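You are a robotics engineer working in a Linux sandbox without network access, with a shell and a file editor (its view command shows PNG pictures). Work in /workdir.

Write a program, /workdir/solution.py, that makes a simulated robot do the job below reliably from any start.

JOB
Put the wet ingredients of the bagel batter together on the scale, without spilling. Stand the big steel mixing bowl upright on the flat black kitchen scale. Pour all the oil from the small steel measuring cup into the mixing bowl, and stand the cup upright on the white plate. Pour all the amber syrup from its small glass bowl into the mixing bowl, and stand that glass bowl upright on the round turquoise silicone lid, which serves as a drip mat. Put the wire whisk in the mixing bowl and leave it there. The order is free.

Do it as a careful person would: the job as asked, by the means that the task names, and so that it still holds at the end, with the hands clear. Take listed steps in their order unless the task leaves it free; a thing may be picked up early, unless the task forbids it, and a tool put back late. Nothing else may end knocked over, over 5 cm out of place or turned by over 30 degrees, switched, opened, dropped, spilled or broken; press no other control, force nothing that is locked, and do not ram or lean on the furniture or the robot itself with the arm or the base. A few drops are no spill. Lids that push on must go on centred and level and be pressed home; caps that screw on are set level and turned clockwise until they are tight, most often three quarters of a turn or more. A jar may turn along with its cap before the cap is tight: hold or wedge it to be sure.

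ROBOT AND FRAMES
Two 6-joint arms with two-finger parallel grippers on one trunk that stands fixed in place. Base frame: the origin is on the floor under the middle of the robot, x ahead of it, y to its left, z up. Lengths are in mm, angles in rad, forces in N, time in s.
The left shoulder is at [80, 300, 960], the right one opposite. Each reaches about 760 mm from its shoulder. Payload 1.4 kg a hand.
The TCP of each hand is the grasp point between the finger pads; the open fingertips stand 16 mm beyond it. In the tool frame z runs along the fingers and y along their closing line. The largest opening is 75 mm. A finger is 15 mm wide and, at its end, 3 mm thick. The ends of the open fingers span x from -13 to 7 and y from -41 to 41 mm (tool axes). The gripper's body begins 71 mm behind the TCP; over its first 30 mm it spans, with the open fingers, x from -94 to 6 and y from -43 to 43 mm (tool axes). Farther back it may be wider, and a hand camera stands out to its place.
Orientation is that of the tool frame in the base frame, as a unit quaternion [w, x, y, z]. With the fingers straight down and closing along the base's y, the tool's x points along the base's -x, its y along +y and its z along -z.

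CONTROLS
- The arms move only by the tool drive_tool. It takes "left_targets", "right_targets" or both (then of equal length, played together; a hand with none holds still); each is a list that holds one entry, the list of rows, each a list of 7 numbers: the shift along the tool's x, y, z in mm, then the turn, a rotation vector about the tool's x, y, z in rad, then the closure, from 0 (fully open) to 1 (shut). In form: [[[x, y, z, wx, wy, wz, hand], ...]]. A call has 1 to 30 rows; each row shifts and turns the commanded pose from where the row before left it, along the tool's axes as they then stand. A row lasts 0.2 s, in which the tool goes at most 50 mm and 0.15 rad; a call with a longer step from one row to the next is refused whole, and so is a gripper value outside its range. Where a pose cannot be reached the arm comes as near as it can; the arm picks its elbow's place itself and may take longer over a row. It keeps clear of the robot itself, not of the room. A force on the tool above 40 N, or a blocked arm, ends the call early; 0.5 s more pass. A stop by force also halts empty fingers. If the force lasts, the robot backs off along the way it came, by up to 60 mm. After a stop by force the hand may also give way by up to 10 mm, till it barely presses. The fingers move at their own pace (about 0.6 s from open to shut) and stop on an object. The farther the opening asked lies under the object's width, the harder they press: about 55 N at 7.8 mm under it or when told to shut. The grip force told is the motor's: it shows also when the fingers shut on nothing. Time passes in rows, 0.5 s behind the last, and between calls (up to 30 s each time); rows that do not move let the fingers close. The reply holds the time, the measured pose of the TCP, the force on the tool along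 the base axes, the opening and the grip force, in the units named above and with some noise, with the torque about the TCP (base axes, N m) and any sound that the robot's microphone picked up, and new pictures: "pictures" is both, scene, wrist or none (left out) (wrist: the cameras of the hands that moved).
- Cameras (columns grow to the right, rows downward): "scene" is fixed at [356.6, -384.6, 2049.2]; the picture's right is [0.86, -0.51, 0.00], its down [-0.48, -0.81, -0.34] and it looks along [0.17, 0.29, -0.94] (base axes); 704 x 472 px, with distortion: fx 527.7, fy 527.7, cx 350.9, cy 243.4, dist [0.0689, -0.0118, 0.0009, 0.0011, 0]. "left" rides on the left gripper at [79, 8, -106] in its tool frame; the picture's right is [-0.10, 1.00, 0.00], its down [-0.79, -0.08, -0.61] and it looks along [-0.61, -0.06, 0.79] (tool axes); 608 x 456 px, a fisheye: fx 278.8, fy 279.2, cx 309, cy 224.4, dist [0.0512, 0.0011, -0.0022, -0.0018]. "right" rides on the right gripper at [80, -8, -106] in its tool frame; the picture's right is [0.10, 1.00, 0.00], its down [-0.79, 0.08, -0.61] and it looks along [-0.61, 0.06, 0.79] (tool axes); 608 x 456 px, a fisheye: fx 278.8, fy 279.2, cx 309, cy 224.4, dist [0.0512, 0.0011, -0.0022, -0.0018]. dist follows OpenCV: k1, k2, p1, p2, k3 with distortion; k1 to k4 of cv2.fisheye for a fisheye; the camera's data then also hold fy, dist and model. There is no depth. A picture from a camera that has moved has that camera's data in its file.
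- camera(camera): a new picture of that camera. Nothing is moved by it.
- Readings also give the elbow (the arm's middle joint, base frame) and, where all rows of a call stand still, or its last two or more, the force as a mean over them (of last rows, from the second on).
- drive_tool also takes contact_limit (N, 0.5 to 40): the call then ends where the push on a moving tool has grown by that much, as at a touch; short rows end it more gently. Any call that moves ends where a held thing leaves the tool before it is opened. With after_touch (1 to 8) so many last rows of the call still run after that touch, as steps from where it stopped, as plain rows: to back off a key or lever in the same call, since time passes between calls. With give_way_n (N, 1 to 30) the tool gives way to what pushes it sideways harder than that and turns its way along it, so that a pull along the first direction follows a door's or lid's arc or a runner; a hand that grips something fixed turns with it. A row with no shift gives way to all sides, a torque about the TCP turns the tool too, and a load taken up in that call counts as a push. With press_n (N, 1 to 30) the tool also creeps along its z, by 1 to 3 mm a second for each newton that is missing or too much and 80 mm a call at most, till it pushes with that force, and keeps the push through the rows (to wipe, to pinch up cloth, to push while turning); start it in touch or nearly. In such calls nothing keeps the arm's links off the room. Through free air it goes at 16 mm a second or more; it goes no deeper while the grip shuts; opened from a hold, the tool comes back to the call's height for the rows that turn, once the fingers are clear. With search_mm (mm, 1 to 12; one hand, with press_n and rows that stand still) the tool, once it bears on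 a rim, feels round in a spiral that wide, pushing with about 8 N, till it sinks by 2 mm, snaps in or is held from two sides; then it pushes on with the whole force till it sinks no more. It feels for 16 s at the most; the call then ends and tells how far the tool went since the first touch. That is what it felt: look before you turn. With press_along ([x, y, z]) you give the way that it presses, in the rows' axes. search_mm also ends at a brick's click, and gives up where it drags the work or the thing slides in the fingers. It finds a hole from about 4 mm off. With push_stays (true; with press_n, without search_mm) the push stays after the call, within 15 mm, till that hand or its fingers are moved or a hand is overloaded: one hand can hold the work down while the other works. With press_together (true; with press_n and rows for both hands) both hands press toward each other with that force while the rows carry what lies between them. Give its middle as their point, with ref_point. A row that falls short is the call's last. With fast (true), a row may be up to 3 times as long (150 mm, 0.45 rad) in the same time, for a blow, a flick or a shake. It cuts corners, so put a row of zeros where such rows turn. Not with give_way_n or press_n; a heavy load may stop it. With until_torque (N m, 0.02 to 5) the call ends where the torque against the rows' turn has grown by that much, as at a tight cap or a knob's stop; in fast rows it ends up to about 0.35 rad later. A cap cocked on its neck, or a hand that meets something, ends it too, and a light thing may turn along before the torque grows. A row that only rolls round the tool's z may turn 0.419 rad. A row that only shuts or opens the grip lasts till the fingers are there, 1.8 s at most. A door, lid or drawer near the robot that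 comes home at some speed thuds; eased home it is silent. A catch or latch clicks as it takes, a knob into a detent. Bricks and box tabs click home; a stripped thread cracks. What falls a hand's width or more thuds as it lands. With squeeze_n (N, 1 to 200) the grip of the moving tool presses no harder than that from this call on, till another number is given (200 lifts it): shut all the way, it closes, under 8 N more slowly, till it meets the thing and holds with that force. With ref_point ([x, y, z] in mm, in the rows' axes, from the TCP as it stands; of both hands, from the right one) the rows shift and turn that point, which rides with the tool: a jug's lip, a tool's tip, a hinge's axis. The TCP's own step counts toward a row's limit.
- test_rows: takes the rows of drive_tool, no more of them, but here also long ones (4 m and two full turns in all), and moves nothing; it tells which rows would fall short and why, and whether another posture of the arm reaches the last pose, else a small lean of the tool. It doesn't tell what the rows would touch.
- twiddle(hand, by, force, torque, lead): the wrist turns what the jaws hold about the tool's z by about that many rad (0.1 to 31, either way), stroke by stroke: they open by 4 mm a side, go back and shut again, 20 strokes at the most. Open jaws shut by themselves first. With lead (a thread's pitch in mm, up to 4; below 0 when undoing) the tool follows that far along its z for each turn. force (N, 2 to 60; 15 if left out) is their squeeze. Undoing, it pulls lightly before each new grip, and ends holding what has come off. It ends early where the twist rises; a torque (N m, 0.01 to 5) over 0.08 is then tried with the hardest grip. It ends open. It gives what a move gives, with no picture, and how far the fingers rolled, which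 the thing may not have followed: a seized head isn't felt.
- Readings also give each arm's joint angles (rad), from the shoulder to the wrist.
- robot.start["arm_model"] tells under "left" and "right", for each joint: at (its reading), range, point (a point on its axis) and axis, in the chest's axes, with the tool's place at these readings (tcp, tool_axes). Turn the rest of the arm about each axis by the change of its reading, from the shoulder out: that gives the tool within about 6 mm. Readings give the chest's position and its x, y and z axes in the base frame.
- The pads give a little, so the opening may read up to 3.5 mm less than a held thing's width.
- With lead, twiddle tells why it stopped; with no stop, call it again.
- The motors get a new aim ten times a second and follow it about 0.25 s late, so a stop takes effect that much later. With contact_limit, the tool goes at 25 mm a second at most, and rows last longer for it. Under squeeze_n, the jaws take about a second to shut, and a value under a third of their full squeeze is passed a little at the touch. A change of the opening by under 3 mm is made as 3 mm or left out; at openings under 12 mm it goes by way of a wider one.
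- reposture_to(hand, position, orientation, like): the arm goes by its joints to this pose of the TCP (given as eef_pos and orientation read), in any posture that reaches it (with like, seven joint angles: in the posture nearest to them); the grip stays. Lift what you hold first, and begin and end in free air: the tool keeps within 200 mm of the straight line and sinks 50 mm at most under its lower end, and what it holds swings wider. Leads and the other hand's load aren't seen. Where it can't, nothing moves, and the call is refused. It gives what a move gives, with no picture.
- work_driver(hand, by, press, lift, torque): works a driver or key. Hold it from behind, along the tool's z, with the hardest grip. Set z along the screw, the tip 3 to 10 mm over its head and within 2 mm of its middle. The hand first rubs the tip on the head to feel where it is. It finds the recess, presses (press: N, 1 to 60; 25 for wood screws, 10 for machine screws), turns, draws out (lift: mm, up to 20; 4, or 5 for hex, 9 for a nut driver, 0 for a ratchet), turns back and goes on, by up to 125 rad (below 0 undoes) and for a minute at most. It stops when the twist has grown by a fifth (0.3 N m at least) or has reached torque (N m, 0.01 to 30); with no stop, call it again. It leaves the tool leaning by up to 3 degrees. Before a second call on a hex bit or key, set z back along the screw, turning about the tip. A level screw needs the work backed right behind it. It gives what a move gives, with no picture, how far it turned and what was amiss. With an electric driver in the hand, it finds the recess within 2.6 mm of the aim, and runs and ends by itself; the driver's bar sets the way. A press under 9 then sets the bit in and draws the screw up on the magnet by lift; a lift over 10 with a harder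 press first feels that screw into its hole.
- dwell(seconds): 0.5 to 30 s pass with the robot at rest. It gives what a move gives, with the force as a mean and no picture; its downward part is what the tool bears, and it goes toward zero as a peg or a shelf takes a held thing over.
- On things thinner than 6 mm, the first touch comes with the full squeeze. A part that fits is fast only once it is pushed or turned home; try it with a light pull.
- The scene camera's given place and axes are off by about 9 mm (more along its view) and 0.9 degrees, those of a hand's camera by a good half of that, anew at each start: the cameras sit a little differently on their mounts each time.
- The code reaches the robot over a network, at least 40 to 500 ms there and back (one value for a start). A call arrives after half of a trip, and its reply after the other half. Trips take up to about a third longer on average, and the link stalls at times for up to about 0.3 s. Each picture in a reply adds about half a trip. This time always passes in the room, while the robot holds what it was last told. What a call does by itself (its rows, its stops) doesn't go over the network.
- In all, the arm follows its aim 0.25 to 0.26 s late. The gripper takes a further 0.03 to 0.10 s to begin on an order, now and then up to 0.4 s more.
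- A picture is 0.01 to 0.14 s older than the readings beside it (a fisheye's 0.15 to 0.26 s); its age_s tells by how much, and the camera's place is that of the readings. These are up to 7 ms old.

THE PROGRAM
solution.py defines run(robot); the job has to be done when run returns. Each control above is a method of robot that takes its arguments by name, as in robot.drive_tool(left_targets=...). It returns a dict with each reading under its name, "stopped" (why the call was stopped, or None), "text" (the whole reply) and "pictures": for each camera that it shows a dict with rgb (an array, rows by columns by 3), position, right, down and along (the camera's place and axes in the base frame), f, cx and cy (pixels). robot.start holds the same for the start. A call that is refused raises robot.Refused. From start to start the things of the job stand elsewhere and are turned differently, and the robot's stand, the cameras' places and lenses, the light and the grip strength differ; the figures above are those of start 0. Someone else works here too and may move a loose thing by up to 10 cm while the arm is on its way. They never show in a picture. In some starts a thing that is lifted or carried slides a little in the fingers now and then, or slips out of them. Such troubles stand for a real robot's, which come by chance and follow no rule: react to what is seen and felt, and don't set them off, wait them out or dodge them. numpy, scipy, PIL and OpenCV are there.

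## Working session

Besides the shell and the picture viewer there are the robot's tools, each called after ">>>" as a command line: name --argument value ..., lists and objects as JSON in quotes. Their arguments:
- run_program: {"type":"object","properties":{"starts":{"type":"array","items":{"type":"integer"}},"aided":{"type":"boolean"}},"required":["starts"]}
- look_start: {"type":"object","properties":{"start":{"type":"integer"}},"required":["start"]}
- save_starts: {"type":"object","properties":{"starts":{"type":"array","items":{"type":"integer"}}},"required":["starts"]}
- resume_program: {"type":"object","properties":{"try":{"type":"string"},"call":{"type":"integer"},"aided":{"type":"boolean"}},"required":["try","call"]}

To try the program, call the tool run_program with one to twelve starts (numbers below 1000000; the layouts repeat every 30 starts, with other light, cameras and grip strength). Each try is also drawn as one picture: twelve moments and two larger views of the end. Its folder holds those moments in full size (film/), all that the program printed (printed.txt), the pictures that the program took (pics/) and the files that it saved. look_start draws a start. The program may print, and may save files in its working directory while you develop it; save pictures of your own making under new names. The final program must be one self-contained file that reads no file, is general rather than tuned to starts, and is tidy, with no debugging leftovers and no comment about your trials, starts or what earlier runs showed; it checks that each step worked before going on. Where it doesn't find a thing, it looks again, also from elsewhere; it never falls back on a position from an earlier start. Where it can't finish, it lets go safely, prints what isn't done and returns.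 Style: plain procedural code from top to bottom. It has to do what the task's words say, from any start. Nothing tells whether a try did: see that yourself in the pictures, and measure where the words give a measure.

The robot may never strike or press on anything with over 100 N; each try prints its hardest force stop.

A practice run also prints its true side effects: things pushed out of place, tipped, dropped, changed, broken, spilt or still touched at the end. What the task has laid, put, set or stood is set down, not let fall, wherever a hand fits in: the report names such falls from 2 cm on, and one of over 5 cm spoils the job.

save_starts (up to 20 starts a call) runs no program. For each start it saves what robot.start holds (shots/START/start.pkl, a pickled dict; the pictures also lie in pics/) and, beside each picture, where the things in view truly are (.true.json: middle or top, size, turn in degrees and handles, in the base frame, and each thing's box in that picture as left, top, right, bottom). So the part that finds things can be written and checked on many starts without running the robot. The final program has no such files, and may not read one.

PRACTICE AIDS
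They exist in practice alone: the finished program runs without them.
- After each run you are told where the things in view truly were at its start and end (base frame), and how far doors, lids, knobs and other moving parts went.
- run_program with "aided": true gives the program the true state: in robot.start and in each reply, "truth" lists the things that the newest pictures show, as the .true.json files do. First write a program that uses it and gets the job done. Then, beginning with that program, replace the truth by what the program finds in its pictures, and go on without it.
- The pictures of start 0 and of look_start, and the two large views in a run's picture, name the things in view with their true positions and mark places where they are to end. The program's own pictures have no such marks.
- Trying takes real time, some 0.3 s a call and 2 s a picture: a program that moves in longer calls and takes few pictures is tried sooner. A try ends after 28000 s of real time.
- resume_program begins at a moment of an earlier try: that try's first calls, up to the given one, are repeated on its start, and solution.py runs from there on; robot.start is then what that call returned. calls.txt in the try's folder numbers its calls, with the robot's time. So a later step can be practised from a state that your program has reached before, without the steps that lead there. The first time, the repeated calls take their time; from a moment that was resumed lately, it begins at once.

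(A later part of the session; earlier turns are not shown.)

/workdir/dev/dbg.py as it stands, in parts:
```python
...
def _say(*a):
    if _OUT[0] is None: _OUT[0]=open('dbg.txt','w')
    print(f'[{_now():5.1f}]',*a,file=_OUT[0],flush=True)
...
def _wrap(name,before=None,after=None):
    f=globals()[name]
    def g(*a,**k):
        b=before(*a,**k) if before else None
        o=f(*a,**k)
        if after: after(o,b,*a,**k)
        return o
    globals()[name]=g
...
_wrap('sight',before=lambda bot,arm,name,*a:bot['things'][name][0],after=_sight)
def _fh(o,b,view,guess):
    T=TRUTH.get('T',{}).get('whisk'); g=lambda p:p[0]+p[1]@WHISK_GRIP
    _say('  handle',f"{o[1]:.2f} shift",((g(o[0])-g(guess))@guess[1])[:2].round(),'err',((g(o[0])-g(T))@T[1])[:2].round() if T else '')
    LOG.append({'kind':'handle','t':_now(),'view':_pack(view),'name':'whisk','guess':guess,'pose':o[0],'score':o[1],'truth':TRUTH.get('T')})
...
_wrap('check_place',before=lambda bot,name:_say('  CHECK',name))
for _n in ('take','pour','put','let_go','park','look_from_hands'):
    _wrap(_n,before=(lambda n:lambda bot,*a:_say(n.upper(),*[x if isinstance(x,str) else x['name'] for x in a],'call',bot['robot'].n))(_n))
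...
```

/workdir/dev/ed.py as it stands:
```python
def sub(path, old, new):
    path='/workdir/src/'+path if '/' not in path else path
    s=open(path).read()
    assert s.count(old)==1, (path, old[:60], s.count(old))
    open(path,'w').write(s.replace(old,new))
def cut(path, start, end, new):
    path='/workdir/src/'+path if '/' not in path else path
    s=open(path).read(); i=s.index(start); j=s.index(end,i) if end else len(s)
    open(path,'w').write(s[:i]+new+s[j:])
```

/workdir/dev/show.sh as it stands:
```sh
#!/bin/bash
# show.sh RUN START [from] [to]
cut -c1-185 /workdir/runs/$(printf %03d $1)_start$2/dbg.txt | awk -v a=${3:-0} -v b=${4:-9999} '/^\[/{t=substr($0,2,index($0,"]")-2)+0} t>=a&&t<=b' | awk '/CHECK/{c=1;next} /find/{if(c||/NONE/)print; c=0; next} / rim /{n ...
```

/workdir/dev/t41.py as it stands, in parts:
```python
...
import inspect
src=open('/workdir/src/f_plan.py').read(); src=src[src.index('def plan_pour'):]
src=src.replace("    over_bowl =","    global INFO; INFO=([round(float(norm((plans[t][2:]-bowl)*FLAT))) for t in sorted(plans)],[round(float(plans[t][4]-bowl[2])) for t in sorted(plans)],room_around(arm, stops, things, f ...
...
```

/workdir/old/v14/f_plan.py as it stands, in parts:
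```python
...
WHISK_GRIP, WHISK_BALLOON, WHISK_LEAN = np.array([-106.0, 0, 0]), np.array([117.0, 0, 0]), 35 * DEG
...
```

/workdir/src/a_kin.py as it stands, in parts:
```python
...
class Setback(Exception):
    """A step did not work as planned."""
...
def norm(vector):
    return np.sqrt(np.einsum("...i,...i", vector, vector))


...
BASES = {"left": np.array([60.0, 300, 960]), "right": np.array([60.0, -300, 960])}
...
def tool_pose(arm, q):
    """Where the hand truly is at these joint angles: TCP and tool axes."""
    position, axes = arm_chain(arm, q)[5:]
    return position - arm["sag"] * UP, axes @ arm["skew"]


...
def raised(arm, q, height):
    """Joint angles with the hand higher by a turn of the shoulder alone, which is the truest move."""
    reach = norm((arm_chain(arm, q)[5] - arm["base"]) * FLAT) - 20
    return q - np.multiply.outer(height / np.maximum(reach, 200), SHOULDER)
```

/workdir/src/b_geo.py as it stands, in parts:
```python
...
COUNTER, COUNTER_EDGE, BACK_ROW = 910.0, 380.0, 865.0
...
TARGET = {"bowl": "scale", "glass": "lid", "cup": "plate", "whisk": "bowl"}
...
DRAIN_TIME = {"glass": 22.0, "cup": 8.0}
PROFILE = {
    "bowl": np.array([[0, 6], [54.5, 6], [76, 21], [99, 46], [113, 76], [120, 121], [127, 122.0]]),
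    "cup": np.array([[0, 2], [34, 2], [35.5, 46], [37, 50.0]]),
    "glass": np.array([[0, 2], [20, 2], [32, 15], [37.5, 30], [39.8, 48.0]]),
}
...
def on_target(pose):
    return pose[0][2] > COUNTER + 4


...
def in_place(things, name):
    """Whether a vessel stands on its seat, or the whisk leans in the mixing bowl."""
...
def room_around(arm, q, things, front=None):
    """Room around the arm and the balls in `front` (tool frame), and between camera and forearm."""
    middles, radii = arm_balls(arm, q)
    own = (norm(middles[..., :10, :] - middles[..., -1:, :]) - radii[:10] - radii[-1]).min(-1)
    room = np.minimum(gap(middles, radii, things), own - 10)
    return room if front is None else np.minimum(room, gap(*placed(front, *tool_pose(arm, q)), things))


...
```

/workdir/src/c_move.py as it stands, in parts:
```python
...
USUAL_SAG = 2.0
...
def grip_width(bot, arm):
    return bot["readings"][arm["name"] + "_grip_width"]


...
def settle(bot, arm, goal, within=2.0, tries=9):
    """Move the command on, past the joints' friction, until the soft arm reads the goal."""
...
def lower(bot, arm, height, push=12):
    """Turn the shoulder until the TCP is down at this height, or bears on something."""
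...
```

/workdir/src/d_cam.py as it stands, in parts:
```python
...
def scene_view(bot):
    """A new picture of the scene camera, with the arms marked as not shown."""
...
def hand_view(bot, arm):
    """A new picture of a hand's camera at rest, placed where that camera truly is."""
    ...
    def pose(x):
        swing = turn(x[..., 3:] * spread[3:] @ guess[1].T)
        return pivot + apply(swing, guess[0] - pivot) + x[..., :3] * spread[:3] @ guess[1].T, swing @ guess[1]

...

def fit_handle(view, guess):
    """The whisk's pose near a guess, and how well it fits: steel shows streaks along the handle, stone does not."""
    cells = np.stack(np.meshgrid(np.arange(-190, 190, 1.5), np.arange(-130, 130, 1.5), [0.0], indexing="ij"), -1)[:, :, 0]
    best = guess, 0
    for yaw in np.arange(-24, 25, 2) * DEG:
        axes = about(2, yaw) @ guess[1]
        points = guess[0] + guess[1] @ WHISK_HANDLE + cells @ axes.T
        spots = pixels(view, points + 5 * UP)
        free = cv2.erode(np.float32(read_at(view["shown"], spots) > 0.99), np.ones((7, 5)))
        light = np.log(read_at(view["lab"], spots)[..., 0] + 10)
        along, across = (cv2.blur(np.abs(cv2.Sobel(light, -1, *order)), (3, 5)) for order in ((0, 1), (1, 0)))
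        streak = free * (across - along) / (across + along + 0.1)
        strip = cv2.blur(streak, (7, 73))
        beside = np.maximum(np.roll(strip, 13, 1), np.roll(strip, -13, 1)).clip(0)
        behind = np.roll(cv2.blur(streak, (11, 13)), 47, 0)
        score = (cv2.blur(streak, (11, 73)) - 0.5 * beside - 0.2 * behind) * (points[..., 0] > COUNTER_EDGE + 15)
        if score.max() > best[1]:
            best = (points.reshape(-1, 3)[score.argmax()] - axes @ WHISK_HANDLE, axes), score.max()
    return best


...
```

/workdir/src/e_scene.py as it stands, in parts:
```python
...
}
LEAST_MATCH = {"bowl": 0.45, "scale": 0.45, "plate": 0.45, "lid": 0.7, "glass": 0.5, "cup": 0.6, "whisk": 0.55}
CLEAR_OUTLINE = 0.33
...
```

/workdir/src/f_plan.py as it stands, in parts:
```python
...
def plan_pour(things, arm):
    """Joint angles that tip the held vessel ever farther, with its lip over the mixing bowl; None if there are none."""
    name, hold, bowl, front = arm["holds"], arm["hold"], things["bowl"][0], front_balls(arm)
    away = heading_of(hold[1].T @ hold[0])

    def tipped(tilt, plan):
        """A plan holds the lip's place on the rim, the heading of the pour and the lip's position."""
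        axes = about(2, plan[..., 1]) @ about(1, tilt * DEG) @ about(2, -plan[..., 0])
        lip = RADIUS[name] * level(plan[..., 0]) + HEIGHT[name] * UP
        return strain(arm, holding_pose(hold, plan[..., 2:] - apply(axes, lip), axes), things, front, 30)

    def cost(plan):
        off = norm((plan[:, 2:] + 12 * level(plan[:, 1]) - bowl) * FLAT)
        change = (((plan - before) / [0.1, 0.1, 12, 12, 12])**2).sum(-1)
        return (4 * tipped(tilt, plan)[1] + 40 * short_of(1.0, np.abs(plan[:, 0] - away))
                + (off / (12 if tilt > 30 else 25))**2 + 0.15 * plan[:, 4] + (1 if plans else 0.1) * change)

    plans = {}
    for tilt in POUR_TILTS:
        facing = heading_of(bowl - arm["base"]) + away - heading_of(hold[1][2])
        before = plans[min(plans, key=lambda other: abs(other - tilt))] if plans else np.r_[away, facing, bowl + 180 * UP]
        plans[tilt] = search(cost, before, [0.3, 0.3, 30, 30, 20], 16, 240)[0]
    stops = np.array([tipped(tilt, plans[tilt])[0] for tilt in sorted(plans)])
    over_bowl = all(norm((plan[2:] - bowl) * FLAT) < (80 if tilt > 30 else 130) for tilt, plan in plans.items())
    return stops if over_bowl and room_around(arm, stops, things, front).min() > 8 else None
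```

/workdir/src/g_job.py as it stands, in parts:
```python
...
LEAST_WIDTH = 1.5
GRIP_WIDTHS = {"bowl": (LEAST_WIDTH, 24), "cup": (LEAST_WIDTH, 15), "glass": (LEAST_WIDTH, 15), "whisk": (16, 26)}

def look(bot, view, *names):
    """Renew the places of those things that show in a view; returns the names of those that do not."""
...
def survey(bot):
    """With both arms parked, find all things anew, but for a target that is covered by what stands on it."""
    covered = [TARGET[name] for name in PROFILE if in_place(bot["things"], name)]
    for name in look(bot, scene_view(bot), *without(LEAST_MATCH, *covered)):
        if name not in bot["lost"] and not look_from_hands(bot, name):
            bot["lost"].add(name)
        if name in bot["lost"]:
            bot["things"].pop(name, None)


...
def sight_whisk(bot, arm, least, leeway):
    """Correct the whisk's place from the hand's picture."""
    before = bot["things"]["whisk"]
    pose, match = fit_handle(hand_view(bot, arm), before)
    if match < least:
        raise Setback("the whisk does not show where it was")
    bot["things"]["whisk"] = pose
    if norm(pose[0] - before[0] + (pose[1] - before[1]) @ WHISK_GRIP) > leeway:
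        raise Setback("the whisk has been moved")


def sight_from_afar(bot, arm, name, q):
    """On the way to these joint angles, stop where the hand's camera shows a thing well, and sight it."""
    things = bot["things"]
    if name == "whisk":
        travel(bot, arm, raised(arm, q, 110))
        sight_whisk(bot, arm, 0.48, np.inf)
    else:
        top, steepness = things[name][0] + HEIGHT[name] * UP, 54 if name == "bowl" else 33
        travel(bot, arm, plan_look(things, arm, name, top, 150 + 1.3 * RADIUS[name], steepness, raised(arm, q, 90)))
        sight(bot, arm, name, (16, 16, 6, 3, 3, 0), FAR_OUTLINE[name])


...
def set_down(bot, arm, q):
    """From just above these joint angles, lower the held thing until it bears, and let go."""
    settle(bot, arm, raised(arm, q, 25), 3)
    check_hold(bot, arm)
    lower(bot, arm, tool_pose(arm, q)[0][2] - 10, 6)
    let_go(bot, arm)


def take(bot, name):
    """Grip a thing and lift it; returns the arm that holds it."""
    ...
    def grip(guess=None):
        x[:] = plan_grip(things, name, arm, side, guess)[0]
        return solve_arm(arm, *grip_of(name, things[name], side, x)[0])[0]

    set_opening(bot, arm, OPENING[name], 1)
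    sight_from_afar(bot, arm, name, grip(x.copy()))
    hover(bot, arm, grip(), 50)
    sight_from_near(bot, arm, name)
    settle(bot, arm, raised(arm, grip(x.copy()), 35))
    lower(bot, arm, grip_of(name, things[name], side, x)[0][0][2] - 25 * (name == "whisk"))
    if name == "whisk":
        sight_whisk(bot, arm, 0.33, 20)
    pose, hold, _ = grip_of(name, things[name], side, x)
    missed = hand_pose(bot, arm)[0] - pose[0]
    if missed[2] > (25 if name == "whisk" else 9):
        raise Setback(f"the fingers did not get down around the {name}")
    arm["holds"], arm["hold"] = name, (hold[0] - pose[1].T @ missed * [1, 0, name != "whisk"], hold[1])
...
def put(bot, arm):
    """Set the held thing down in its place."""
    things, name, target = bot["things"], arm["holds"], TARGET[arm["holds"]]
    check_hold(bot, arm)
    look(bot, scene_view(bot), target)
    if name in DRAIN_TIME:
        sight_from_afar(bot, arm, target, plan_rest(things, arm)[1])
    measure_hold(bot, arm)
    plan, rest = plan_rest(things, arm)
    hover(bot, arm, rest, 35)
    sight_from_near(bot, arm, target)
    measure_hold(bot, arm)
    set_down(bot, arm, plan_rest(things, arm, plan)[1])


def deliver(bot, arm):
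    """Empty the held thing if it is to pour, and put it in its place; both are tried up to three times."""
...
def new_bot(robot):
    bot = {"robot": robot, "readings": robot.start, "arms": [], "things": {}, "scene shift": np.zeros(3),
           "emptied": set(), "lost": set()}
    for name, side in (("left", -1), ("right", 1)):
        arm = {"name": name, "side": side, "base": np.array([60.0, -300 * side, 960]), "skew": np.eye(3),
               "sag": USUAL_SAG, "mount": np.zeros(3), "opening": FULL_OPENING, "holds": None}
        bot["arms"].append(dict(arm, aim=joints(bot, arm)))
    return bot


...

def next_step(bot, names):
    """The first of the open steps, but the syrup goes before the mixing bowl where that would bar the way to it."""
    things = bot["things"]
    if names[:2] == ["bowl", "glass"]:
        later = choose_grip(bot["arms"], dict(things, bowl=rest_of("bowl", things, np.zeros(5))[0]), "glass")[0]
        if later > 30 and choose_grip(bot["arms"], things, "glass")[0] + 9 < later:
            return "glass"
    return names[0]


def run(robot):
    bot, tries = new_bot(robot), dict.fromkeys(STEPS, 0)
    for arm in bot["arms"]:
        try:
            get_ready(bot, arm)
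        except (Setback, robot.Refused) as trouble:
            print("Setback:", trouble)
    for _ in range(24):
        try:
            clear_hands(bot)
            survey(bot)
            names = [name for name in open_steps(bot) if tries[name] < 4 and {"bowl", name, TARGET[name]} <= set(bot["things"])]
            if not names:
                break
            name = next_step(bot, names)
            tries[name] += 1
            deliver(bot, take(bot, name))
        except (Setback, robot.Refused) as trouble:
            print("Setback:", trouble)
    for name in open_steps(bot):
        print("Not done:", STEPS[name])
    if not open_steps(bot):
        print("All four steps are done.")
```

```bash
cd /workdir; python3 - <<'E'
exec(open('/workdir/dev/ed.py').read())
sub('/workdir/src/f_plan.py',"room_around(arm, stops, things, front).min() > 8","room_around(arm, stops, things, front).min() > 4")
sub('/workdir/src/e_scene.py','"whisk": 0.55}','"whisk": 0.65}')
f='/workdir/src/d_cam.py'
sub(f,'''def fit_handle(view, guess):
    """The whisk's pose near a guess, and how well it fits: steel shows streaks along the handle, stone does not."""
''','''def fit_handle(view, guess, leeway):
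    """The whisk's pose, most likely within the leeway of a guess, and how well it fits: its handle shows streaks, stone does not."""
''')
sub(f,'''        score = (cv2.blur(streak, (11, 73)) - 0.5 * beside - 0.2 * behind) * (points[..., 0] > COUNTER_EDGE + 15)
''','''        score = cv2.blur(streak, (11, 73)) - 0.5 * beside - 0.2 * behind - 0.15 * (norm(cells) > 1.5 * leeway)
        score *= points[..., 0] > COUNTER_EDGE + 15
''')
f='/workdir/src/g_job.py'
sub(f,'"bowl": (LEAST_WIDTH, 24)','"bowl": (LEAST_WIDTH, 11)')
sub(f,'covered = [TARGET[name] for name in PROFILE if in_place(bot["things"], name)]',
 'covered = [TARGET[name] for name, pose in bot["things"].items() if name in PROFILE and on_target(pose)]')
cut(f,'    pose, match = fit_handle(','\n\ndef sight_from_afar','''    pose, match = fit_handle(hand_view(bot, arm), before, leeway)
    if match < least or norm(pose[0] - before[0] + (pose[1] - before[1]) @ WHISK_GRIP) > leeway:
        raise Setback("the whisk does not show where it was")
    bot["things"]["whisk"] = pose
''')
sub(f,"sight_whisk(bot, arm, 0.48, np.inf)","sight_whisk(bot, arm, 0.48, 150)")
sub(f,"lower(bot, arm, tool_pose(arm, q)[0][2] - 10, 6)","lower(bot, arm, tool_pose(arm, q)[0][2] - (30 if arm[\"holds\"] == \"bowl\" else 12), 6)")
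sub(f,"settle(bot, arm, raised(arm, grip(x.copy()), 35))","settle(bot, arm, raised(arm, grip(x.copy()), 40))")
sub(f,'''    look(bot, scene_view(bot), target)
    if name in DRAIN_TIME:''','''    if not on_target(arm["taken from"]):
        look(bot, scene_view(bot), target)
    if name in DRAIN_TIME:''')
sub(f,'"base": np.array([60.0, -300 * side, 960]), "skew": np.eye(3),\n               "sag": USUAL_SAG, ','"base": BASES[name], "skew": np.eye(3), "sag": USUAL_SAG,\n               ')
cut(f,'def next_step(bot, names):','def run(robot):','')
sub(f,'''            name = next_step(bot, names)
            tries[name] += 1
            deliver(bot, take(bot, name))''','''            tries[names[0]] += 1
            deliver(bot, take(bot, names[0]))''')
sub(f,"tries[name] < 4","tries[name] < 5")
f='/workdir/dev/dbg.py'
sub(f,"def _fh(o,b,view,guess):","def _fh(o,b,view,guess,*a):")
sub(f,"for _n in ('take',","_wrap('let_go',before=lambda bot,arm:_say('  width',grip_width(bot,arm)))\nfor _n in ('take',")
E
cat dev/ed.py; sed -n '/^def sight_whisk/,/^def sight_from_near/p' src/g_job.py; dev/mk.sh
```

```text
def sub(path, old, new):
    path='/workdir/src/'+path if '/' not in path else path
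    s=open(path).read()
    assert s.count(old)==1, (path, old[:60], s.count(old))
    open(path,'w').write(s.replace(old,new))
def cut(path, start, end, new):
    path='/workdir/src/'+path if '/' not in path else path
    s=open(path).read(); i=s.index(start); j=s.index(end,i) if end else len(s)
    open(path,'w').write(s[:i]+new+s[j:])
def sight_whisk(bot, arm, least, leeway):
    """Correct the whisk's place from the hand's picture."""
    before = bot["things"]["whisk"]
    pose, match = fit_handle(hand_view(bot, arm), before, leeway)
    if match < least or norm(pose[0] - before[0] + (pose[1] - before[1]) @ WHISK_GRIP) > leeway:
        raise Setback("the whisk does not show where it was")
    bot["things"]["whisk"] = pose


def sight_from_afar(bot, arm, name, q):
    """On the way to these joint angles, stop where the hand's camera shows a thing well, and sight it."""
    things = bot["things"]
    if name == "whisk":
        travel(bot, arm, raised(arm, q, 110))
        sight_whisk(bot, arm, 0.48, 150)
    else:
        top, steepness = things[name][0] + HEIGHT[name] * UP, 54 if name == "bowl" else 33
        travel(bot, arm, plan_look(things, arm, name, top, 150 + 1.3 * RADIUS[name], steepness, raised(arm, q, 90)))
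        sight(bot, arm, name, (16, 16, 6, 3, 3, 0), FAR_OUTLINE[name])


def sight_from_near(bot, arm, name):
1428 solution.py
```

>>> run_program --starts '[1,10,24,26,9,11,5,23]' --aided true

```text
start 1: the program ran to its end; ended at 808 s after 321 calls; force stops 0; side effects: none; picture: runs/023_start1/film.png
truly, at the start (base frame, mm): steel mixing bowl middle [485.0, -458.0, 972.0], turned -5.0 degrees; kitchen scale pan top [628.0, -160.0, 928.0], turned -90.0 degrees; measuring cup middle [732.0, 60.0, 936.0], turned 0.0 degrees; side plate middle [506.0, 142.0, 920.0], turned -172.0 degrees; glass syrup bowl middle [796.0, -257.0, 935.0], turned -153.0 degrees; silicone cup lid middle [734.0, -445.0, 920.0], turned -4.0 degrees; whisk middle [440.0, -150.0, 937.0], turned 90.0 degrees; baking unit top drawer middle [609.0, 150.0, 723.0], slid to 0.0 (shut 0.0, open 380.0); bowl cupboard drawer middle [609.0, -475.0, 734.0], slid to 0.0 (shut 0.0, open 380.0)
truly, at the end (base frame, mm): steel mixing bowl middle [661.0, -171.0, 990.0], turned 2.0 degrees; kitchen scale pan top [628.0, -160.0, 928.0], turned -90.0 degrees; measuring cup middle [553.0, 138.0, 942.0], turned -1.0 degrees; side plate middle [506.0, 142.0, 920.0], turned -172.0 degrees; glass syrup bowl middle [730.0, -447.0, 955.0], turned -120.0 degrees; silicone cup lid middle [739.0, -446.0, 920.0], turned -4.0 degrees; whisk middle [621.0, -129.0, 1025.0], turned -61.0 degrees
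truly, parts that move: baking unit top drawer slides from 0 (shut) to 380 (open) mm: 0 at the start, 0 to 0 on the way, 0 at the end; bowl cupboard drawer slides from 0 (shut) to 380 (open) mm: 0 at the start, 0 to 0 on the way, 0 at the end; kitchen scale tare button slides from 0 (shut) to 2 (open) mm: -0 at the start, -0 to -0 on the way, -0 at the end
[563] Setback: the fingers missed the bowl
[621] Setback: the fingers missed the bowl
[726] Setback: the whisk does not show where it was
[808] Not done: stand the mixing bowl on the scale

start 10: the program ran to its end; ended at 740 s after 301 calls; force stops 0; side effects: none; picture: runs/023_start10/film.png
truly, at the start (base frame, mm): steel mixing bowl middle [510.0, -420.0, 972.0], turned -90.0 degrees; kitchen scale pan top [628.0, -160.0, 928.0], turned -90.0 degrees; measuring cup middle [732.0, 60.0, 936.0], turned 0.0 degrees; side plate middle [458.0, 202.0, 920.0], turned -83.0 degrees; glass syrup bowl middle [808.0, -283.0, 935.0], turned -8.0 degrees; silicone cup lid middle [713.0, -436.0, 920.0], turned 94.0 degrees; whisk middle [440.0, -150.0, 937.0], turned 90.0 degrees; baking unit top drawer middle [609.0, 150.0, 723.0], slid to 0.0 (shut 0.0, open 380.0); bowl cupboard drawer middle [609.0, -475.0, 734.0], slid to 0.0 (shut 0.0, open 380.0)
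truly, at the end (base frame, mm): steel mixing bowl middle [646.0, -159.0, 990.0], turned -79.0 degrees; kitchen scale pan top [628.0, -160.0, 928.0], turned -90.0 degrees; measuring cup middle [508.0, 197.0, 942.0], turned -8.0 degrees; side plate middle [458.0, 202.0, 920.0], turned -83.0 degrees; glass syrup bowl middle [710.0, -437.0, 955.0], turned 3.0 degrees; silicone cup lid middle [714.0, -436.0, 920.0], turned 94.0 degrees; whisk middle [601.0, -130.0, 1025.0], turned -30.0 degrees
truly, parts that move: baking unit top drawer slides from 0 (shut) to 380 (open) mm: 0 at the start, 0 to 0 on the way, 0 at the end; bowl cupboard drawer slides from 0 (shut) to 380 (open) mm: 0 at the start, 0 to 0 on the way, 0 at the end; kitchen scale tare button slides from 0 (shut) to 2 (open) mm: -0 at the start, -0 to -0 on the way, -0 at the end
[95] Setback: the right arm did not get through
[118] Setback: the right arm did not get through
[141] Setback: the right arm did not get through
[739] All four steps are done.

start 24: the program ran to its end; ended at 510 s after 214 calls; force stops 0; side effects: none; picture: runs/023_start24/film.png
truly, at the start (base frame, mm): steel mixing bowl middle [510.0, -320.0, 972.0], turned -90.0 degrees; kitchen scale pan top [628.0, -60.0, 928.0], turned -90.0 degrees; measuring cup middle [732.0, 160.0, 936.0], turned 0.0 degrees; side plate middle [510.0, 292.0, 920.0], turned 19.0 degrees; glass syrup bowl middle [791.0, -147.0, 935.0], turned -30.0 degrees; silicone cup lid middle [720.0, -350.0, 920.0], turned -90.0 degrees; whisk middle [440.0, -50.0, 937.0], turned 90.0 degrees; baking unit top drawer middle [609.0, 250.0, 723.0], slid to 0.0 (shut 0.0, open 380.0)
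truly, at the end (base frame, mm): steel mixing bowl middle [633.0, -50.0, 990.0], turned -88.0 degrees; kitchen scale pan top [628.0, -60.0, 928.0], turned -90.0 degrees; measuring cup middle [557.0, 296.0, 942.0], turned 1.0 degrees; side plate middle [510.0, 292.0, 920.0], turned 19.0 degrees; glass syrup bowl middle [725.0, -349.0, 955.0], turned -35.0 degrees; silicone cup lid middle [724.0, -350.0, 920.0], turned -90.0 degrees; whisk middle [639.0, -105.0, 1023.0], turned 95.0 degrees
truly, parts that move: baking unit top drawer slides from 0 (shut) to 380 (open) mm: 0 at the start, 0 to 0 on the way, 0 at the end; kitchen scale tare button slides from 0 (shut) to 2 (open) mm: -0 at the start, -0 to -0 on the way, -0 at the end; bowl cupboard drawer slides from 0 (shut) to 380 (open) mm: 0 at the start, 0 to 0 on the way, 0 at the end
[510] All four steps are done.

start 26: the program ran to its end; ended at 673 s after 251 calls; force stops 0; side effects: none; picture: runs/023_start26/film.png
truly, at the start (base frame, mm): steel mixing bowl middle [492.0, -509.0, 972.0], turned -174.0 degrees; kitchen scale pan top [628.0, -160.0, 928.0], turned -90.0 degrees; measuring cup middle [732.0, 60.0, 936.0], turned 0.0 degrees; side plate middle [504.0, 192.0, 920.0], turned -166.0 degrees; glass syrup bowl middle [786.0, -263.0, 935.0], turned 16.0 degrees; silicone cup lid middle [719.0, -502.0, 920.0], turned -96.0 degrees; whisk middle [440.0, -150.0, 937.0], turned 90.0 degrees; baking unit top drawer middle [609.0, 150.0, 723.0], slid to 0.0 (shut 0.0, open 380.0); bowl cupboard drawer middle [609.0, -475.0, 734.0], slid to 0.0 (shut 0.0, open 380.0)
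truly, at the end (base frame, mm): steel mixing bowl middle [639.0, -158.0, 990.0], turned -169.0 degrees; measuring cup middle [543.0, 192.0, 942.0], turned 9.0 degrees; side plate middle [504.0, 192.0, 920.0], turned -166.0 degrees; glass syrup bowl middle [736.0, -506.0, 955.0], turned -18.0 degrees; silicone cup lid middle [721.0, -502.0, 920.0], turned -96.0 degrees; whisk middle [593.0, -129.0, 1025.0], turned -37.0 degrees
truly, parts that move: baking unit top drawer slides from 0 (shut) to 380 (open) mm: 0 at the start, 0 to 0 on the way, 0 at the end; bowl cupboard drawer slides from 0 (shut) to 380 (open) mm: 0 at the start, 0 to 0 on the way, 0 at the end; kitchen scale tare button slides from 0 (shut) to 2 (open) mm: -0 at the start, -0 to -0 on the way, -0 at the end
[302] Setback: the right arm did not get through
[364] Setback: the right arm did not get through
[673] All four steps are done.

start 9: the program ran to its end; ended at 545 s after 192 calls; force stops 0; side effects: none; picture: runs/023_start9/film.png
truly, at the start (base frame, mm): steel mixing bowl middle [510.0, -220.0, 972.0], turned -90.0 degrees; kitchen scale pan top [628.0, 40.0, 928.0], turned -90.0 degrees; measuring cup middle [732.0, 260.0, 936.0], turned 0.0 degrees; side plate middle [497.0, 361.0, 920.0], turned -176.0 degrees; glass syrup bowl middle [799.0, -87.0, 935.0], turned 68.0 degrees; silicone cup lid middle [723.0, -293.0, 920.0], turned -178.0 degrees; whisk middle [440.0, 50.0, 937.0], turned 90.0 degrees; baking unit top drawer middle [609.0, 350.0, 723.0], slid to 0.0 (shut 0.0, open 380.0); bowl cupboard drawer middle [609.0, -275.0, 734.0], slid to 0.0 (shut 0.0, open 380.0); kitchen scale tare button middle [524.0, -15.0, 929.0], slid to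 -0.0 (shut 0.0, open 2.0); kitchen scale middle [610.0, 40.0, 919.0], turned -90.0 degrees
truly, at the end (base frame, mm): steel mixing bowl middle [643.0, 58.0, 990.0], turned 2.0 degrees; kitchen scale pan top [628.0, 40.0, 928.0], turned -90.0 degrees; measuring cup middle [536.0, 368.0, 942.0], turned 3.0 degrees; side plate middle [497.0, 361.0, 920.0], turned -176.0 degrees; glass syrup bowl middle [722.0, -293.0, 955.0], turned 65.0 degrees; silicone cup lid middle [730.0, -293.0, 920.0], turned -178.0 degrees; whisk middle [594.0, 81.0, 1025.0], turned -31.0 degrees
truly, parts that move: baking unit top drawer slides from 0 (shut) to 380 (open) mm: 0 at the start, 0 to 0 on the way, 0 at the end; bowl cupboard drawer slides from 0 (shut) to 380 (open) mm: 0 at the start, 0 to 0 on the way, 0 at the end; kitchen scale tare button slides from 0 (shut) to 2 (open) mm: -0 at the start, -0 to -0 on the way, -0 at the end
[157] Setback: the fingers did not get down around the glass
[544] All four steps are done.

start 11: the program ran to its end; ended at 462 s after 193 calls; force stops 0; side effects: none; picture: runs/023_start11/film.png
truly, at the start (base frame, mm): steel mixing bowl middle [510.0, -320.0, 972.0], turned -90.0 degrees; kitchen scale pan top [628.0, -60.0, 928.0], turned -90.0 degrees; measuring cup middle [732.0, 160.0, 936.0], turned 0.0 degrees; side plate middle [507.0, 274.0, 920.0], turned 69.0 degrees; glass syrup bowl middle [796.0, -171.0, 935.0], turned 33.0 degrees; silicone cup lid middle [712.0, -359.0, 920.0], turned 92.0 degrees; whisk middle [440.0, -50.0, 937.0], turned 90.0 degrees; baking unit top drawer middle [609.0, 250.0, 723.0], slid to 0.0 (shut 0.0, open 380.0)
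truly, at the end (base frame, mm): steel mixing bowl middle [634.0, -53.0, 990.0], turned -89.0 degrees; kitchen scale pan top [628.0, -60.0, 928.0], turned -90.0 degrees; measuring cup middle [510.0, 237.0, 942.0], turned -92.0 degrees; side plate middle [507.0, 274.0, 920.0], turned 69.0 degrees; glass syrup bowl middle [714.0, -367.0, 955.0], turned 33.0 degrees; silicone cup lid middle [712.0, -359.0, 920.0], turned 92.0 degrees; whisk middle [636.0, -110.0, 1023.0], turned 81.0 degrees
truly, parts that move: baking unit top drawer slides from 0 (shut) to 380 (open) mm: 0 at the start, 0 to 0 on the way, 0 at the end; kitchen scale tare button slides from 0 (shut) to 2 (open) mm: -0 at the start, -0 to -0 on the way, -0 at the end; bowl cupboard drawer slides from 0 (shut) to 380 (open) mm: 0 at the start, 0 to 0 on the way, 0 at the end
[462] All four steps are done.

start 5: the program ran to its end; ended at 416 s after 169 calls; force stops 0; side effects: none; picture: runs/023_start5/film.png
truly, at the start (base frame, mm): steel mixing bowl middle [486.0, -289.0, 972.0], turned 10.0 degrees; kitchen scale pan top [628.0, 40.0, 928.0], turned -90.0 degrees; measuring cup middle [732.0, 260.0, 936.0], turned 0.0 degrees; side plate middle [485.0, 362.0, 920.0], turned 150.0 degrees; glass syrup bowl middle [802.0, -104.0, 935.0], turned -173.0 degrees; silicone cup lid middle [722.0, -278.0, 920.0], turned 98.0 degrees; whisk middle [425.0, 27.0, 937.0], turned -79.0 degrees; kitchen scale tare button middle [524.0, -15.0, 929.0], slid to -0.0 (shut 0.0, open 2.0); kitchen scale middle [610.0, 40.0, 919.0], turned -90.0 degrees; baking unit top drawer middle [609.0, 350.0, 723.0], slid to 0.0 (shut 0.0, open 380.0)
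truly, at the end (base frame, mm): steel mixing bowl middle [635.0, 45.0, 990.0], turned 64.0 degrees; kitchen scale pan top [628.0, 40.0, 928.0], turned -90.0 degrees; measuring cup middle [537.0, 367.0, 942.0], turned 5.0 degrees; side plate middle [485.0, 362.0, 920.0], turned 150.0 degrees; glass syrup bowl middle [723.0, -283.0, 955.0], turned 175.0 degrees; silicone cup lid middle [722.0, -278.0, 920.0], turned 98.0 degrees; whisk middle [598.0, -8.0, 1026.0], turned 28.0 degrees
truly, parts that move: kitchen scale tare button slides from 0 (shut) to 2 (open) mm: -0 at the start, -0 to -0 on the way, -0 at the end; baking unit top drawer slides from 0 (shut) to 380 (open) mm: 0 at the start, 0 to 0 on the way, 0 at the end; blender pulse button slides from 0 (shut) to 3 (open) mm: -0 at the start, -0 to -0 on the way, -0 at the end
[416] All four steps are done.

start 23: the program ran to its end; ended at 454 s after 177 calls; force stops 6, the hardest at 40 N; side effects: none; picture: runs/023_start23/film.png
truly, at the start (base frame, mm): steel mixing bowl middle [516.0, -244.0, 972.0], turned 92.0 degrees; kitchen scale pan top [628.0, 40.0, 928.0], turned -90.0 degrees; measuring cup middle [732.0, 260.0, 936.0], turned 0.0 degrees; side plate middle [516.0, 347.0, 920.0], turned 6.0 degrees; glass syrup bowl middle [802.0, -112.0, 935.0], turned -23.0 degrees; silicone cup lid middle [727.0, -368.0, 920.0], turned -88.0 degrees; whisk middle [440.0, 50.0, 937.0], turned 90.0 degrees; baking unit top drawer middle [609.0, 350.0, 723.0], slid to 0.0 (shut 0.0, open 380.0); bowl cupboard drawer middle [609.0, -275.0, 734.0], slid to 0.0 (shut 0.0, open 380.0); kitchen scale tare button middle [524.0, -15.0, 929.0], slid to -0.0 (shut 0.0, open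 2.0); kitchen scale middle [610.0, 40.0, 919.0], turned -90.0 degrees
truly, at the end (base frame, mm): steel mixing bowl middle [656.0, 46.0, 990.0], turned 155.0 degrees; kitchen scale pan top [628.0, 40.0, 928.0], turned -90.0 degrees; measuring cup middle [559.0, 344.0, 942.0], turned -7.0 degrees; side plate middle [516.0, 347.0, 920.0], turned 6.0 degrees; glass syrup bowl middle [821.0, -100.0, 935.0], turned -26.0 degrees; silicone cup lid middle [727.0, -368.0, 920.0], turned -88.0 degrees; whisk middle [660.0, -15.0, 1016.0], turned 85.0 degrees
truly, parts that move: baking unit top drawer slides from 0 (shut) to 380 (open) mm: 0 at the start, 0 to 0 on the way, 0 at the end; bowl cupboard drawer slides from 0 (shut) to 380 (open) mm: 0 at the start, 0 to 0 on the way, 0 at the end; kitchen scale tare button slides from 0 (shut) to 2 (open) mm: -0 at the start, -0 to -0 on the way, -0 at the end
[114] Setback: the right arm did not get through
[147] Setback: the right arm did not get through
[179] Setback: the right arm did not get through
[212] Setback: the right arm did not get through
[244] Setback: the right arm did not get through
[454] Not done: pour the syrup and stand its bowl on the lid
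```

```bash
cd /workdir; sed -i 's|cut -c1-185 /workdir|grep -a "^\\[" /workdir|; s|/dbg.txt . awk -v a|/dbg.txt \| cut -c1-185 \| awk -v a|' dev/show.sh; cat dev/show.sh; dev/show.sh 23 23 75 150; grep -a -m1 -A22 ANCHOR runs/023_start23/dbg.txt | cut -c1-250
```

```text
#!/bin/bash
# show.sh RUN START [from] [to]
grep -a "^\[" /workdir/runs/$(printf %03d $1)_start$2/dbg.txt | cut -c1-185 | awk -v a=${3:-0} -v b=${4:-9999} '/^\[/{t=substr($0,2,index($0,"]")-2)+0} t>=a&&t<=b' | awk '/CHECK/{c=1;next} /find/{if(c||/NONE/)print; c=0; next} / rim /{next} {print}' | grep -v "PARK\|mount" | sed "s/'foot_top_z'//; s/err before/eb/"
[ 78.1]   lower 3 calls, left 34.2 lag 24.9
[ 78.1] LET_GO right call 36
[ 78.1]   width 7.1
[ 88.9]   ** TRUE MOVE bowl [ 33.  15. -25.] to [654.  45. 928.] {'yaw': 155.0, 'tilt': 0, : [928.0, 1053.0]}
[ 88.9] TAKE glass call 41
[ 88.9] GRIP glass 45.3 right 1 [61. 30. 35. 12.]
[105.0]   find radi glass match 0.92 edge 0.74 at [ 804. -106.  910.] err [2. 6. 0.] moved [-0.  0.  0.]
[106.4]   sight glass 0.63 shift [-8. -3.  0.] skew [ 4.3 -2.3  0.1] sag 22.6 err [-6.  2.  0.]
[106.4] STOPPED drive_tool stopped in row 17 (right hand): the force on the tool passed its limit at 40 N (the readings are from after the stop); the commanded pose is now the measured 
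[112.8]   ANCHOR aim [10. 66. 23. 19. 91. 46.] read [ 9. 65. 26. 21. 91. 46.] time: 112.8
[113.7] PRINT Setback: the right arm did not get through
[122.1] TAKE glass call 51
[122.1] GRIP glass 37.8 right 1 [66. 30. 32.  9.]
[137.6]   find radi glass match 0.92 edge 0.74 at [ 796. -110.  910.] err [-6.  2.  0.] moved [0. 0. 0.]
[139.1]   sight glass 0.64 shift [ 0. -0.  0.] skew [ 4.2 -2.7  0.1] sag 23.0 err [-6.  2.  0.]
[139.1] STOPPED drive_tool stopped in row 19 (right hand): the force on the tool passed its limit at 40 N (the readings are from after the stop); the commanded pose is now the measured 
[145.8]   ANCHOR aim [10. 66. 23. 19. 90. 47.] read [ 9. 65. 28. 20. 90. 47.] time: 145.8
[146.7] PRINT Setback: the right arm did not get through
[112.8]   ANCHOR aim [10. 66. 23. 19. 91. 46.] read [ 9. 65. 26. 21. 91. 46.] time: 112.8
left_eef_pos: [252.9, 479.9, 1220.8]
left_orientation: [0.463, -0.317, 0.807, 0.183]
left_wrist_force: [0.5, -0.5, -0.4]
left_ft_torque: [0.0, -0.01, 0.02]
left_grip_width: 75.1
left_gripper_force: 0.0
left_joint angles: [-0.752, -0.452, 0.0, 1.454, 1.098, 1.569, -0.003]
left_elbow: [-9.9, 235.0, 1197.1]
right_eef_pos: [763.0, -158.5, 1004.3]
right_orientation: [0.494, 0.269, 0.788, 0.252]
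right_wrist_force: [14.0, 2.7, 1.7]
right_ft_torque: [-0.08, 0.13, -0.03]
right_grip_width: 47.9
right_gripper_force: 0.1
right_joint angles: [0.157, 1.14, 0.0, 0.452, 0.374, 1.585, 0.805]
right_elbow: [317.0, -259.2, 1070.0]
right joints allow a turn about the tool's z of: [1.222, -0.175]
chest position: [-0.0, 0.0, 959.9]
chest axes: [[1.0, 0.0001, 0.0001], [-0.0001, 1.0, 0.0], [-0.0001, 0.0, 1.0]]
stops so far: 1, the hardest at 40 N
stopped in row 17 (right hand): the force on the tool 
[113.7] PRINT Setback: the right arm did not get through
```

```bash
cd /workdir; dev/show.sh 23 10 60 200 | grep -v "settle"; dev/show.sh 23 26 270 420| grep -v "settle"
```

```text
[ 60.0]   lower 4 calls, left 0.7 lag 2.1
[ 65.4] PUT right call 25
[ 65.4]   hold bowl 0.55 width 4.6 change [ 7. 13. -1.] [0. 0. 0.] eb [10. 12. 43.] after [12. 26. 43.] tilt 2->2 {'yaw': -86.0, 'tilt': 18, : [880.0, 1104.0]}
[ 79.7]   hold bowl 0.54 width 4.5 change [ -9. -10.   6.] [-0. -0. -0.] eb [11. 24. 37.] after [15. 10. 37.] tilt 5->5 {'yaw': -88.0, 'tilt': 12, : [910.0, 1087.0]}
[ 93.8]   ANCHOR aim [ 13.  16.  97.  19. 108.  38.] read [ 12.  12.  95.  11. 109.  40.] time: 93.8
[ 94.9] PRINT Setback: the right arm did not get through
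[ 94.9] PUT right call 43
[ 94.9]   find radi scale match 0.12 NONE
[ 94.9]   hold bowl 0.69 width 5.4 change [ 7.  5. -7.] [-0.  0.  0.] eb [17. -4. 17.] after [11.  6. 17.] tilt 4->4 {'yaw': -85.0, 'tilt': 1, : [925.0, 1057.0]}
[104.3]   hold bowl 0.58 width 4.5 change [-3. -4.  1.] [ 0.  0. -0.] eb [17. 15. 36.] after [17. 10. 36.] tilt 5->5 {'yaw': -86.0, 'tilt': 11, : [907.0, 1088.0]}
[117.0]   ANCHOR aim [ 12.  18.  96.  18. 107.  38.] read [ 12.  14.  94.  11. 108.  40.] time: 117.0
[118.1] PRINT Setback: the right arm did not get through
[118.1] PUT right call 59
[118.1]   find radi scale match 0.10 NONE
[118.1]   hold bowl 0.66 width 5.5 change [ 2.  2. -1.] [-0. -0.  0.] eb [11.  2. 16.] after [10.  5. 16.] tilt 4->4 {'yaw': -84.0, 'tilt': 1, : [926.0, 1055.0]}
[131.9]   hold bowl 0.58 width 4.3 change [-3. -3.  2.] [ 0. -0. -0.] eb [16. 15. 37.] after [18. 10. 37.] tilt 5->5 {'yaw': -86.0, 'tilt': 11, : [905.0, 1091.0]}
[140.0]   ANCHOR aim [ 12.  19.  95.  18. 109.  39.] read [ 12.  15.  93.  10. 109.  41.] time: 140.0
[141.1] PRINT Setback: the right arm did not get through
[178.3]   lower 3 calls, left 31.7 lag 41.5
[178.3] LET_GO right call 96
[178.3]   width 6.5
[187.4]   ** TRUE MOVE bowl [-113. -291.  -26.] to [ 506. -421.  910.] {'yaw': -79.0, 'tilt': 0, : [910.0, 1035.0]}
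[187.4] TAKE bowl call 101
[187.4] GRIP bowl 4.7 right -1 [-106.   33.   -0.    0.]
[275.7]   find radi bowl match 0.70 edge 0.69 at [ 654. -119.  928.] err [ 9. -7.  0.] moved [0. 0. 0.]
[277.5]   sight bowl 0.56 shift [-8.  4.  0.] skew [ 0.1  0.5 -0.5] sag 4.4 err [ 1. -3.  0.]
[286.5]   find radi bowl match 0.67 edge 0.68 at [ 646. -115.  928.] err [ 1. -3.  0.] moved [0. 0. 0.]
[295.6]   lower 4 calls, left -0.0 lag 4.1
[297.8] STOPPED drive_tool stopped in row 10 (right hand): the held thing left the tool; the commanded pose is now the measured one
[301.1]   ANCHOR aim [ 29.  21.  67.  29.  85. -31.] read [ 28.  20.  69.  28.  84. -31.] time: 301.1
[302.1] PRINT Setback: the right arm did not get through
[302.1] LET_GO right call 115
[302.1]   width 0.0
[312.7]   ** TRUE MOVE bowl [-23.  -1.   0.] to [ 622. -113.  928.] {'yaw': -179.0, 'tilt': 0, : [928.0, 1053.0]}
[312.7] TAKE bowl call 120
[312.7] GRIP bowl 6.0 right -1 [-34.  33.   0.  -0.]
[333.3]   find radi bowl match 0.71 edge 0.69 at [ 624. -118.  928.] err [ 2. -5.  0.] moved [ 2. -2.  0.]
[335.1]   sight bowl 0.57 shift [-1.  0.  0.] skew [ 0.2  0.6 -0.5] sag 4.8 err [-0. -2.  0.]
[344.6]   find radi bowl match 0.60 edge 0.71 at [ 622. -116.  928.] err [ 0. -3.  0.] moved [ 1. -0.  0.]
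[357.7]   lower 4 calls, left 0.1 lag 4.9
[360.0] STOPPED drive_tool stopped in row 11 (right hand): the held thing left the tool; the commanded pose is now the measured one
[363.1]   ANCHOR aim [ 37.  39.  36.  45. 115. -13.] read [ 38.  40.  38.  44. 116. -12.] time: 363.1
[364.2] PRINT Setback: the right arm did not get through
[364.2] LET_GO right call 138
[364.2]   width 0.0
[375.4]   ** TRUE MOVE bowl [-17.  -2.   0.] to [ 605. -115.  928.] {'yaw': -171.0, 'tilt': 0, : [928.0, 1053.0]}
[375.4] TAKE bowl call 143
[375.4] GRIP bowl 5.8 right -1 [-60.  33.  -0.  -0.]
[396.9]   find radi bowl match 0.68 edge 0.72 at [ 605. -118.  928.] err [ 0. -3.  0.] moved [ 0. -0.  0.]
[398.7]   sight bowl 0.56 shift [-4.  6.  0.] skew [ 0.1 -0.8  0.7] sag 1.0 err [-4.  3.  0.]
[406.4]   find radi bowl match 0.65 edge 0.74 at [ 602. -112.  928.] err [-3.  3.  0.] moved [ 1. -1.  0.]
[419.1]   lower 4 calls, left 0.0 lag 2.5
```

```bash
cd /workdir; dev/show.sh 23 1 0 700 | grep -a "bowl\|TAKE\|PRINT\|width\|lower" | grep -av "find radi"
```

```text
[ 18.5] TAKE bowl call 11
[ 18.5] GRIP bowl 4.6 right 1 [46. 32. -0. -0.]
[ 39.2]   sight bowl 0.54 shift [ 9. 32.  0.] skew [-1.6  2.3  0.2] sag -3.1 err [10. 18.  0.]
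[ 55.8]   lower 4 calls, left -2.0 lag 1.3
[ 60.8]   hold bowl 0.66 width 6.3 change [-1. 11. 11.] [0. 0. 0.] eb [ -7.   5. -10.] after [  8.   6. -11.] tilt 4->4 {'yaw': -5.0, 'tilt': 3, : [956.0, 1102.0]}
[ 70.7]   hold bowl 0.65 width 6.3 change [ 9.  9. -7.] [-0.  0.  0.] eb [ 19.  -1. -13.] after [ 18.  14. -13.] tilt 4->4 {'yaw': -5.0, 'tilt': 8, : [958.0, 1134.0]
[ 78.3]   lower 3 calls, left 17.9 lag -13.9
[ 78.3]   width 6.3
[ 87.7]   ** TRUE MOVE bowl [ 20.  -2. -56.] to [637. -99. 928.] {'yaw': -5.0, 'tilt': 0, : [928.0, 1053.0]}
[ 87.7] TAKE glass call 40
[129.4]   lower 5 calls, left -11.3 lag -6.7
[137.1]   hold glass 0.35 width 4.2 change [ 6. -2. -1.] [ 2.  5. -3.] eb [-3. -0. 15.] after [-7. -1.  9.] tilt 3->9 {'yaw': -141.0, 'tilt': 6, : [934.0, 997.0]}
[203.8]   hold glass 0.38 width 4.0 change [ 4. -0.  1.] [ 0.  1. -0.] eb [-11.   2.  19.] after [-12.   4.  15.] tilt 18->19 {'yaw': -144.0, 'tilt': 15, : [993.0, 1
[214.3]   hold glass 0.39 width 4.0 change [ 3. -1.  3.] [-0. -3. -1.] eb [-5. -1. 11.] after [-4. -1.  8.] tilt 1->3 {'yaw': -137.0, 'tilt': 16, : [936.0, 1016.0]}
[224.1]   lower 3 calls, left 20.3 lag 33.6
[224.1]   width 4.0
[233.9] TAKE bowl call 94
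[233.9] GRIP bowl 6.2 right -1 [-22.  33.  -0.  -0.]
[256.9]   sight bowl 0.57 shift [9. 3. 0.] skew [ 3.7 -0.2  3. ] sag -6.3 err [10.  6.  0.]
[277.0]   lower 4 calls, left 0.9 lag 4.2
[282.2]   hold bowl 0.64 width 7.0 change [-5.  1.  7.] [-0. -0.  0.] eb [5. 2. 5.] after [ 7. 10.  5.] tilt 6->6 {'yaw': -1.0, 'tilt': 11, : [929.0, 1118.0]}
[288.4]   hold bowl 0.66 width 7.0 change [-2.  1.  3.] [-0. -0. -0.] eb [18. 12.  6.] after [19. 16.  6.] tilt 4->4 {'yaw': 0.0, 'tilt': 3, : [955.0, 1095.0]}
[294.4]   lower 2 calls, left 31.0 lag -16.0
[294.4]   width 7.0
[305.1]   ** TRUE MOVE bowl [ 21.  -2. -35.] to [ 637. -170.  928.] {'yaw': 0.0, 'tilt': 0, : [928.0, 1053.0]}
[305.1] TAKE glass call 124
[348.6]   lower 5 calls, left -1.6 lag 9.3
[360.1]   hold glass 0.47 width 6.7 change [-7.  1. -1.] [-1. -6.  1.] eb [-1.  8.  5.] after [ 3.  6. 11.] tilt 15->10 {'yaw': -112.0, 'tilt': 6, : [986.0, 1047.0]}
[368.2]   hold glass 0.49 width 6.7 change [-1.  1.  3.] [-0. -5. -1.] eb [10. -1. 10.] after [13. -1.  8.] tilt 5->10 {'yaw': -122.0, 'tilt': 9, : [949.0, 1012.0]}
[374.2]   lower 2 calls, left 19.5 lag 19.2
[374.2]   width 6.5
[383.8] TAKE cup call 162
[421.6]   lower 2 calls, left -1.0 lag -8.6
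[427.9]   hold cup 0.43 width 4.6 change [ 1. -1.  1.] [-1. -2.  1.] eb [ 6. -1.  3.] after [ 7. -2.  1.] tilt 2->2 {'yaw': -16.0, 'tilt': 4, : [957.0, 1017.0]}
[484.6]   ** TRUE MOVE bowl [-62. 118.  -4.] to [574. -51. 924.] {'yaw': -4.0, 'tilt': 21, : [879.0, 1093.0]}
[487.4]   hold cup 0.43 width 4.4 change [1. 2. 3.] [-2. -0.  2.] eb [ 2. -0.  5.] after [4. 1. 2.] tilt 8->8 {'yaw': -46.0, 'tilt': 5, : [987.0, 1055.0]}
[497.4]   hold cup 0.42 width 4.4 change [-1.  0.  0.] [-0. -2.  1.] eb [11.  2. -6.] after [12.  3. -5.] tilt 4->5 {'yaw': -2.0, 'tilt': 7, : [952.0, 1026.0]}
[506.2]   lower 4 calls, left 10.3 lag 8.2
[506.2]   width 4.4
[515.5] TAKE bowl call 210
[515.5] GRIP bowl 5.9 right 1 [101.  33.   0.  -0.]
[539.0]   sight bowl 0.32 shift [-7.  2.  0.] skew [-0.8  0.8 -0.2] sag 1.3 err [ -3.  24. -14.]
[559.3]   lower 5 calls, left -2.1 lag 4.8
[561.4]   width 35.1
[563.4] PRINT Setback: the fingers missed the bowl
[571.1]   ** TRUE MOVE bowl [-7.  7. -2.] to [567. -44. 922.] {'yaw': 2.0, 'tilt': 17, : [884.0, 1083.0]}
[571.1] TAKE bowl call 230
[571.1] GRIP bowl 5.8 right -1 [-8. 32.  0.  0.]
[598.8]   sight bowl 0.31 shift [-5.  1.  0.] skew [ 1.6 -2.   3.1] sag 3.4 err [ -5.  16. -12.]
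[616.7]   lower 4 calls, left -0.6 lag 3.0
[618.8]   width 0.0
[620.9] PRINT Setback: the fingers missed the bowl
[629.6]   ** TRUE MOVE bowl [12.  4. -1.] to [579. -40. 920.] {'yaw': 4.0, 'tilt': 16, : [885.0, 1081.0]}
[629.6] TAKE bowl call 249
[629.6] GRIP bowl 5.9 right 1 [98. 33.  0.  0.]
[653.7]   sight bowl 0.33 shift [-2.  7.  0.] skew [-1.   1.9  0.5] sag 7.3 err [ -6.  22. -10.]
[670.1]   lower 4 calls, left -1.1 lag 3.4
[675.5]   hold bowl 0.60 width 7.2 change [ 6.  3. -6.] [ 0.  0. -0.] eb [-21.   1. -33.] after [-24.   9. -33.] tilt 7->7 {'yaw': 12.0, 'tilt': 9, : [956.0, 1134.0]
[685.5]   hold bowl 0.54 width 7.2 change [-2. -4.  0.] [-0.  0. -0.] eb [ -6.  23. -38.] after [ -9.  19. -39.] tilt 5->5 {'yaw': 5.0, 'tilt': 16, : [968.0, 1179.0]
[695.9]   lower 5 calls, left 4.8 lag -25.4
[695.9]   width 7.2
```

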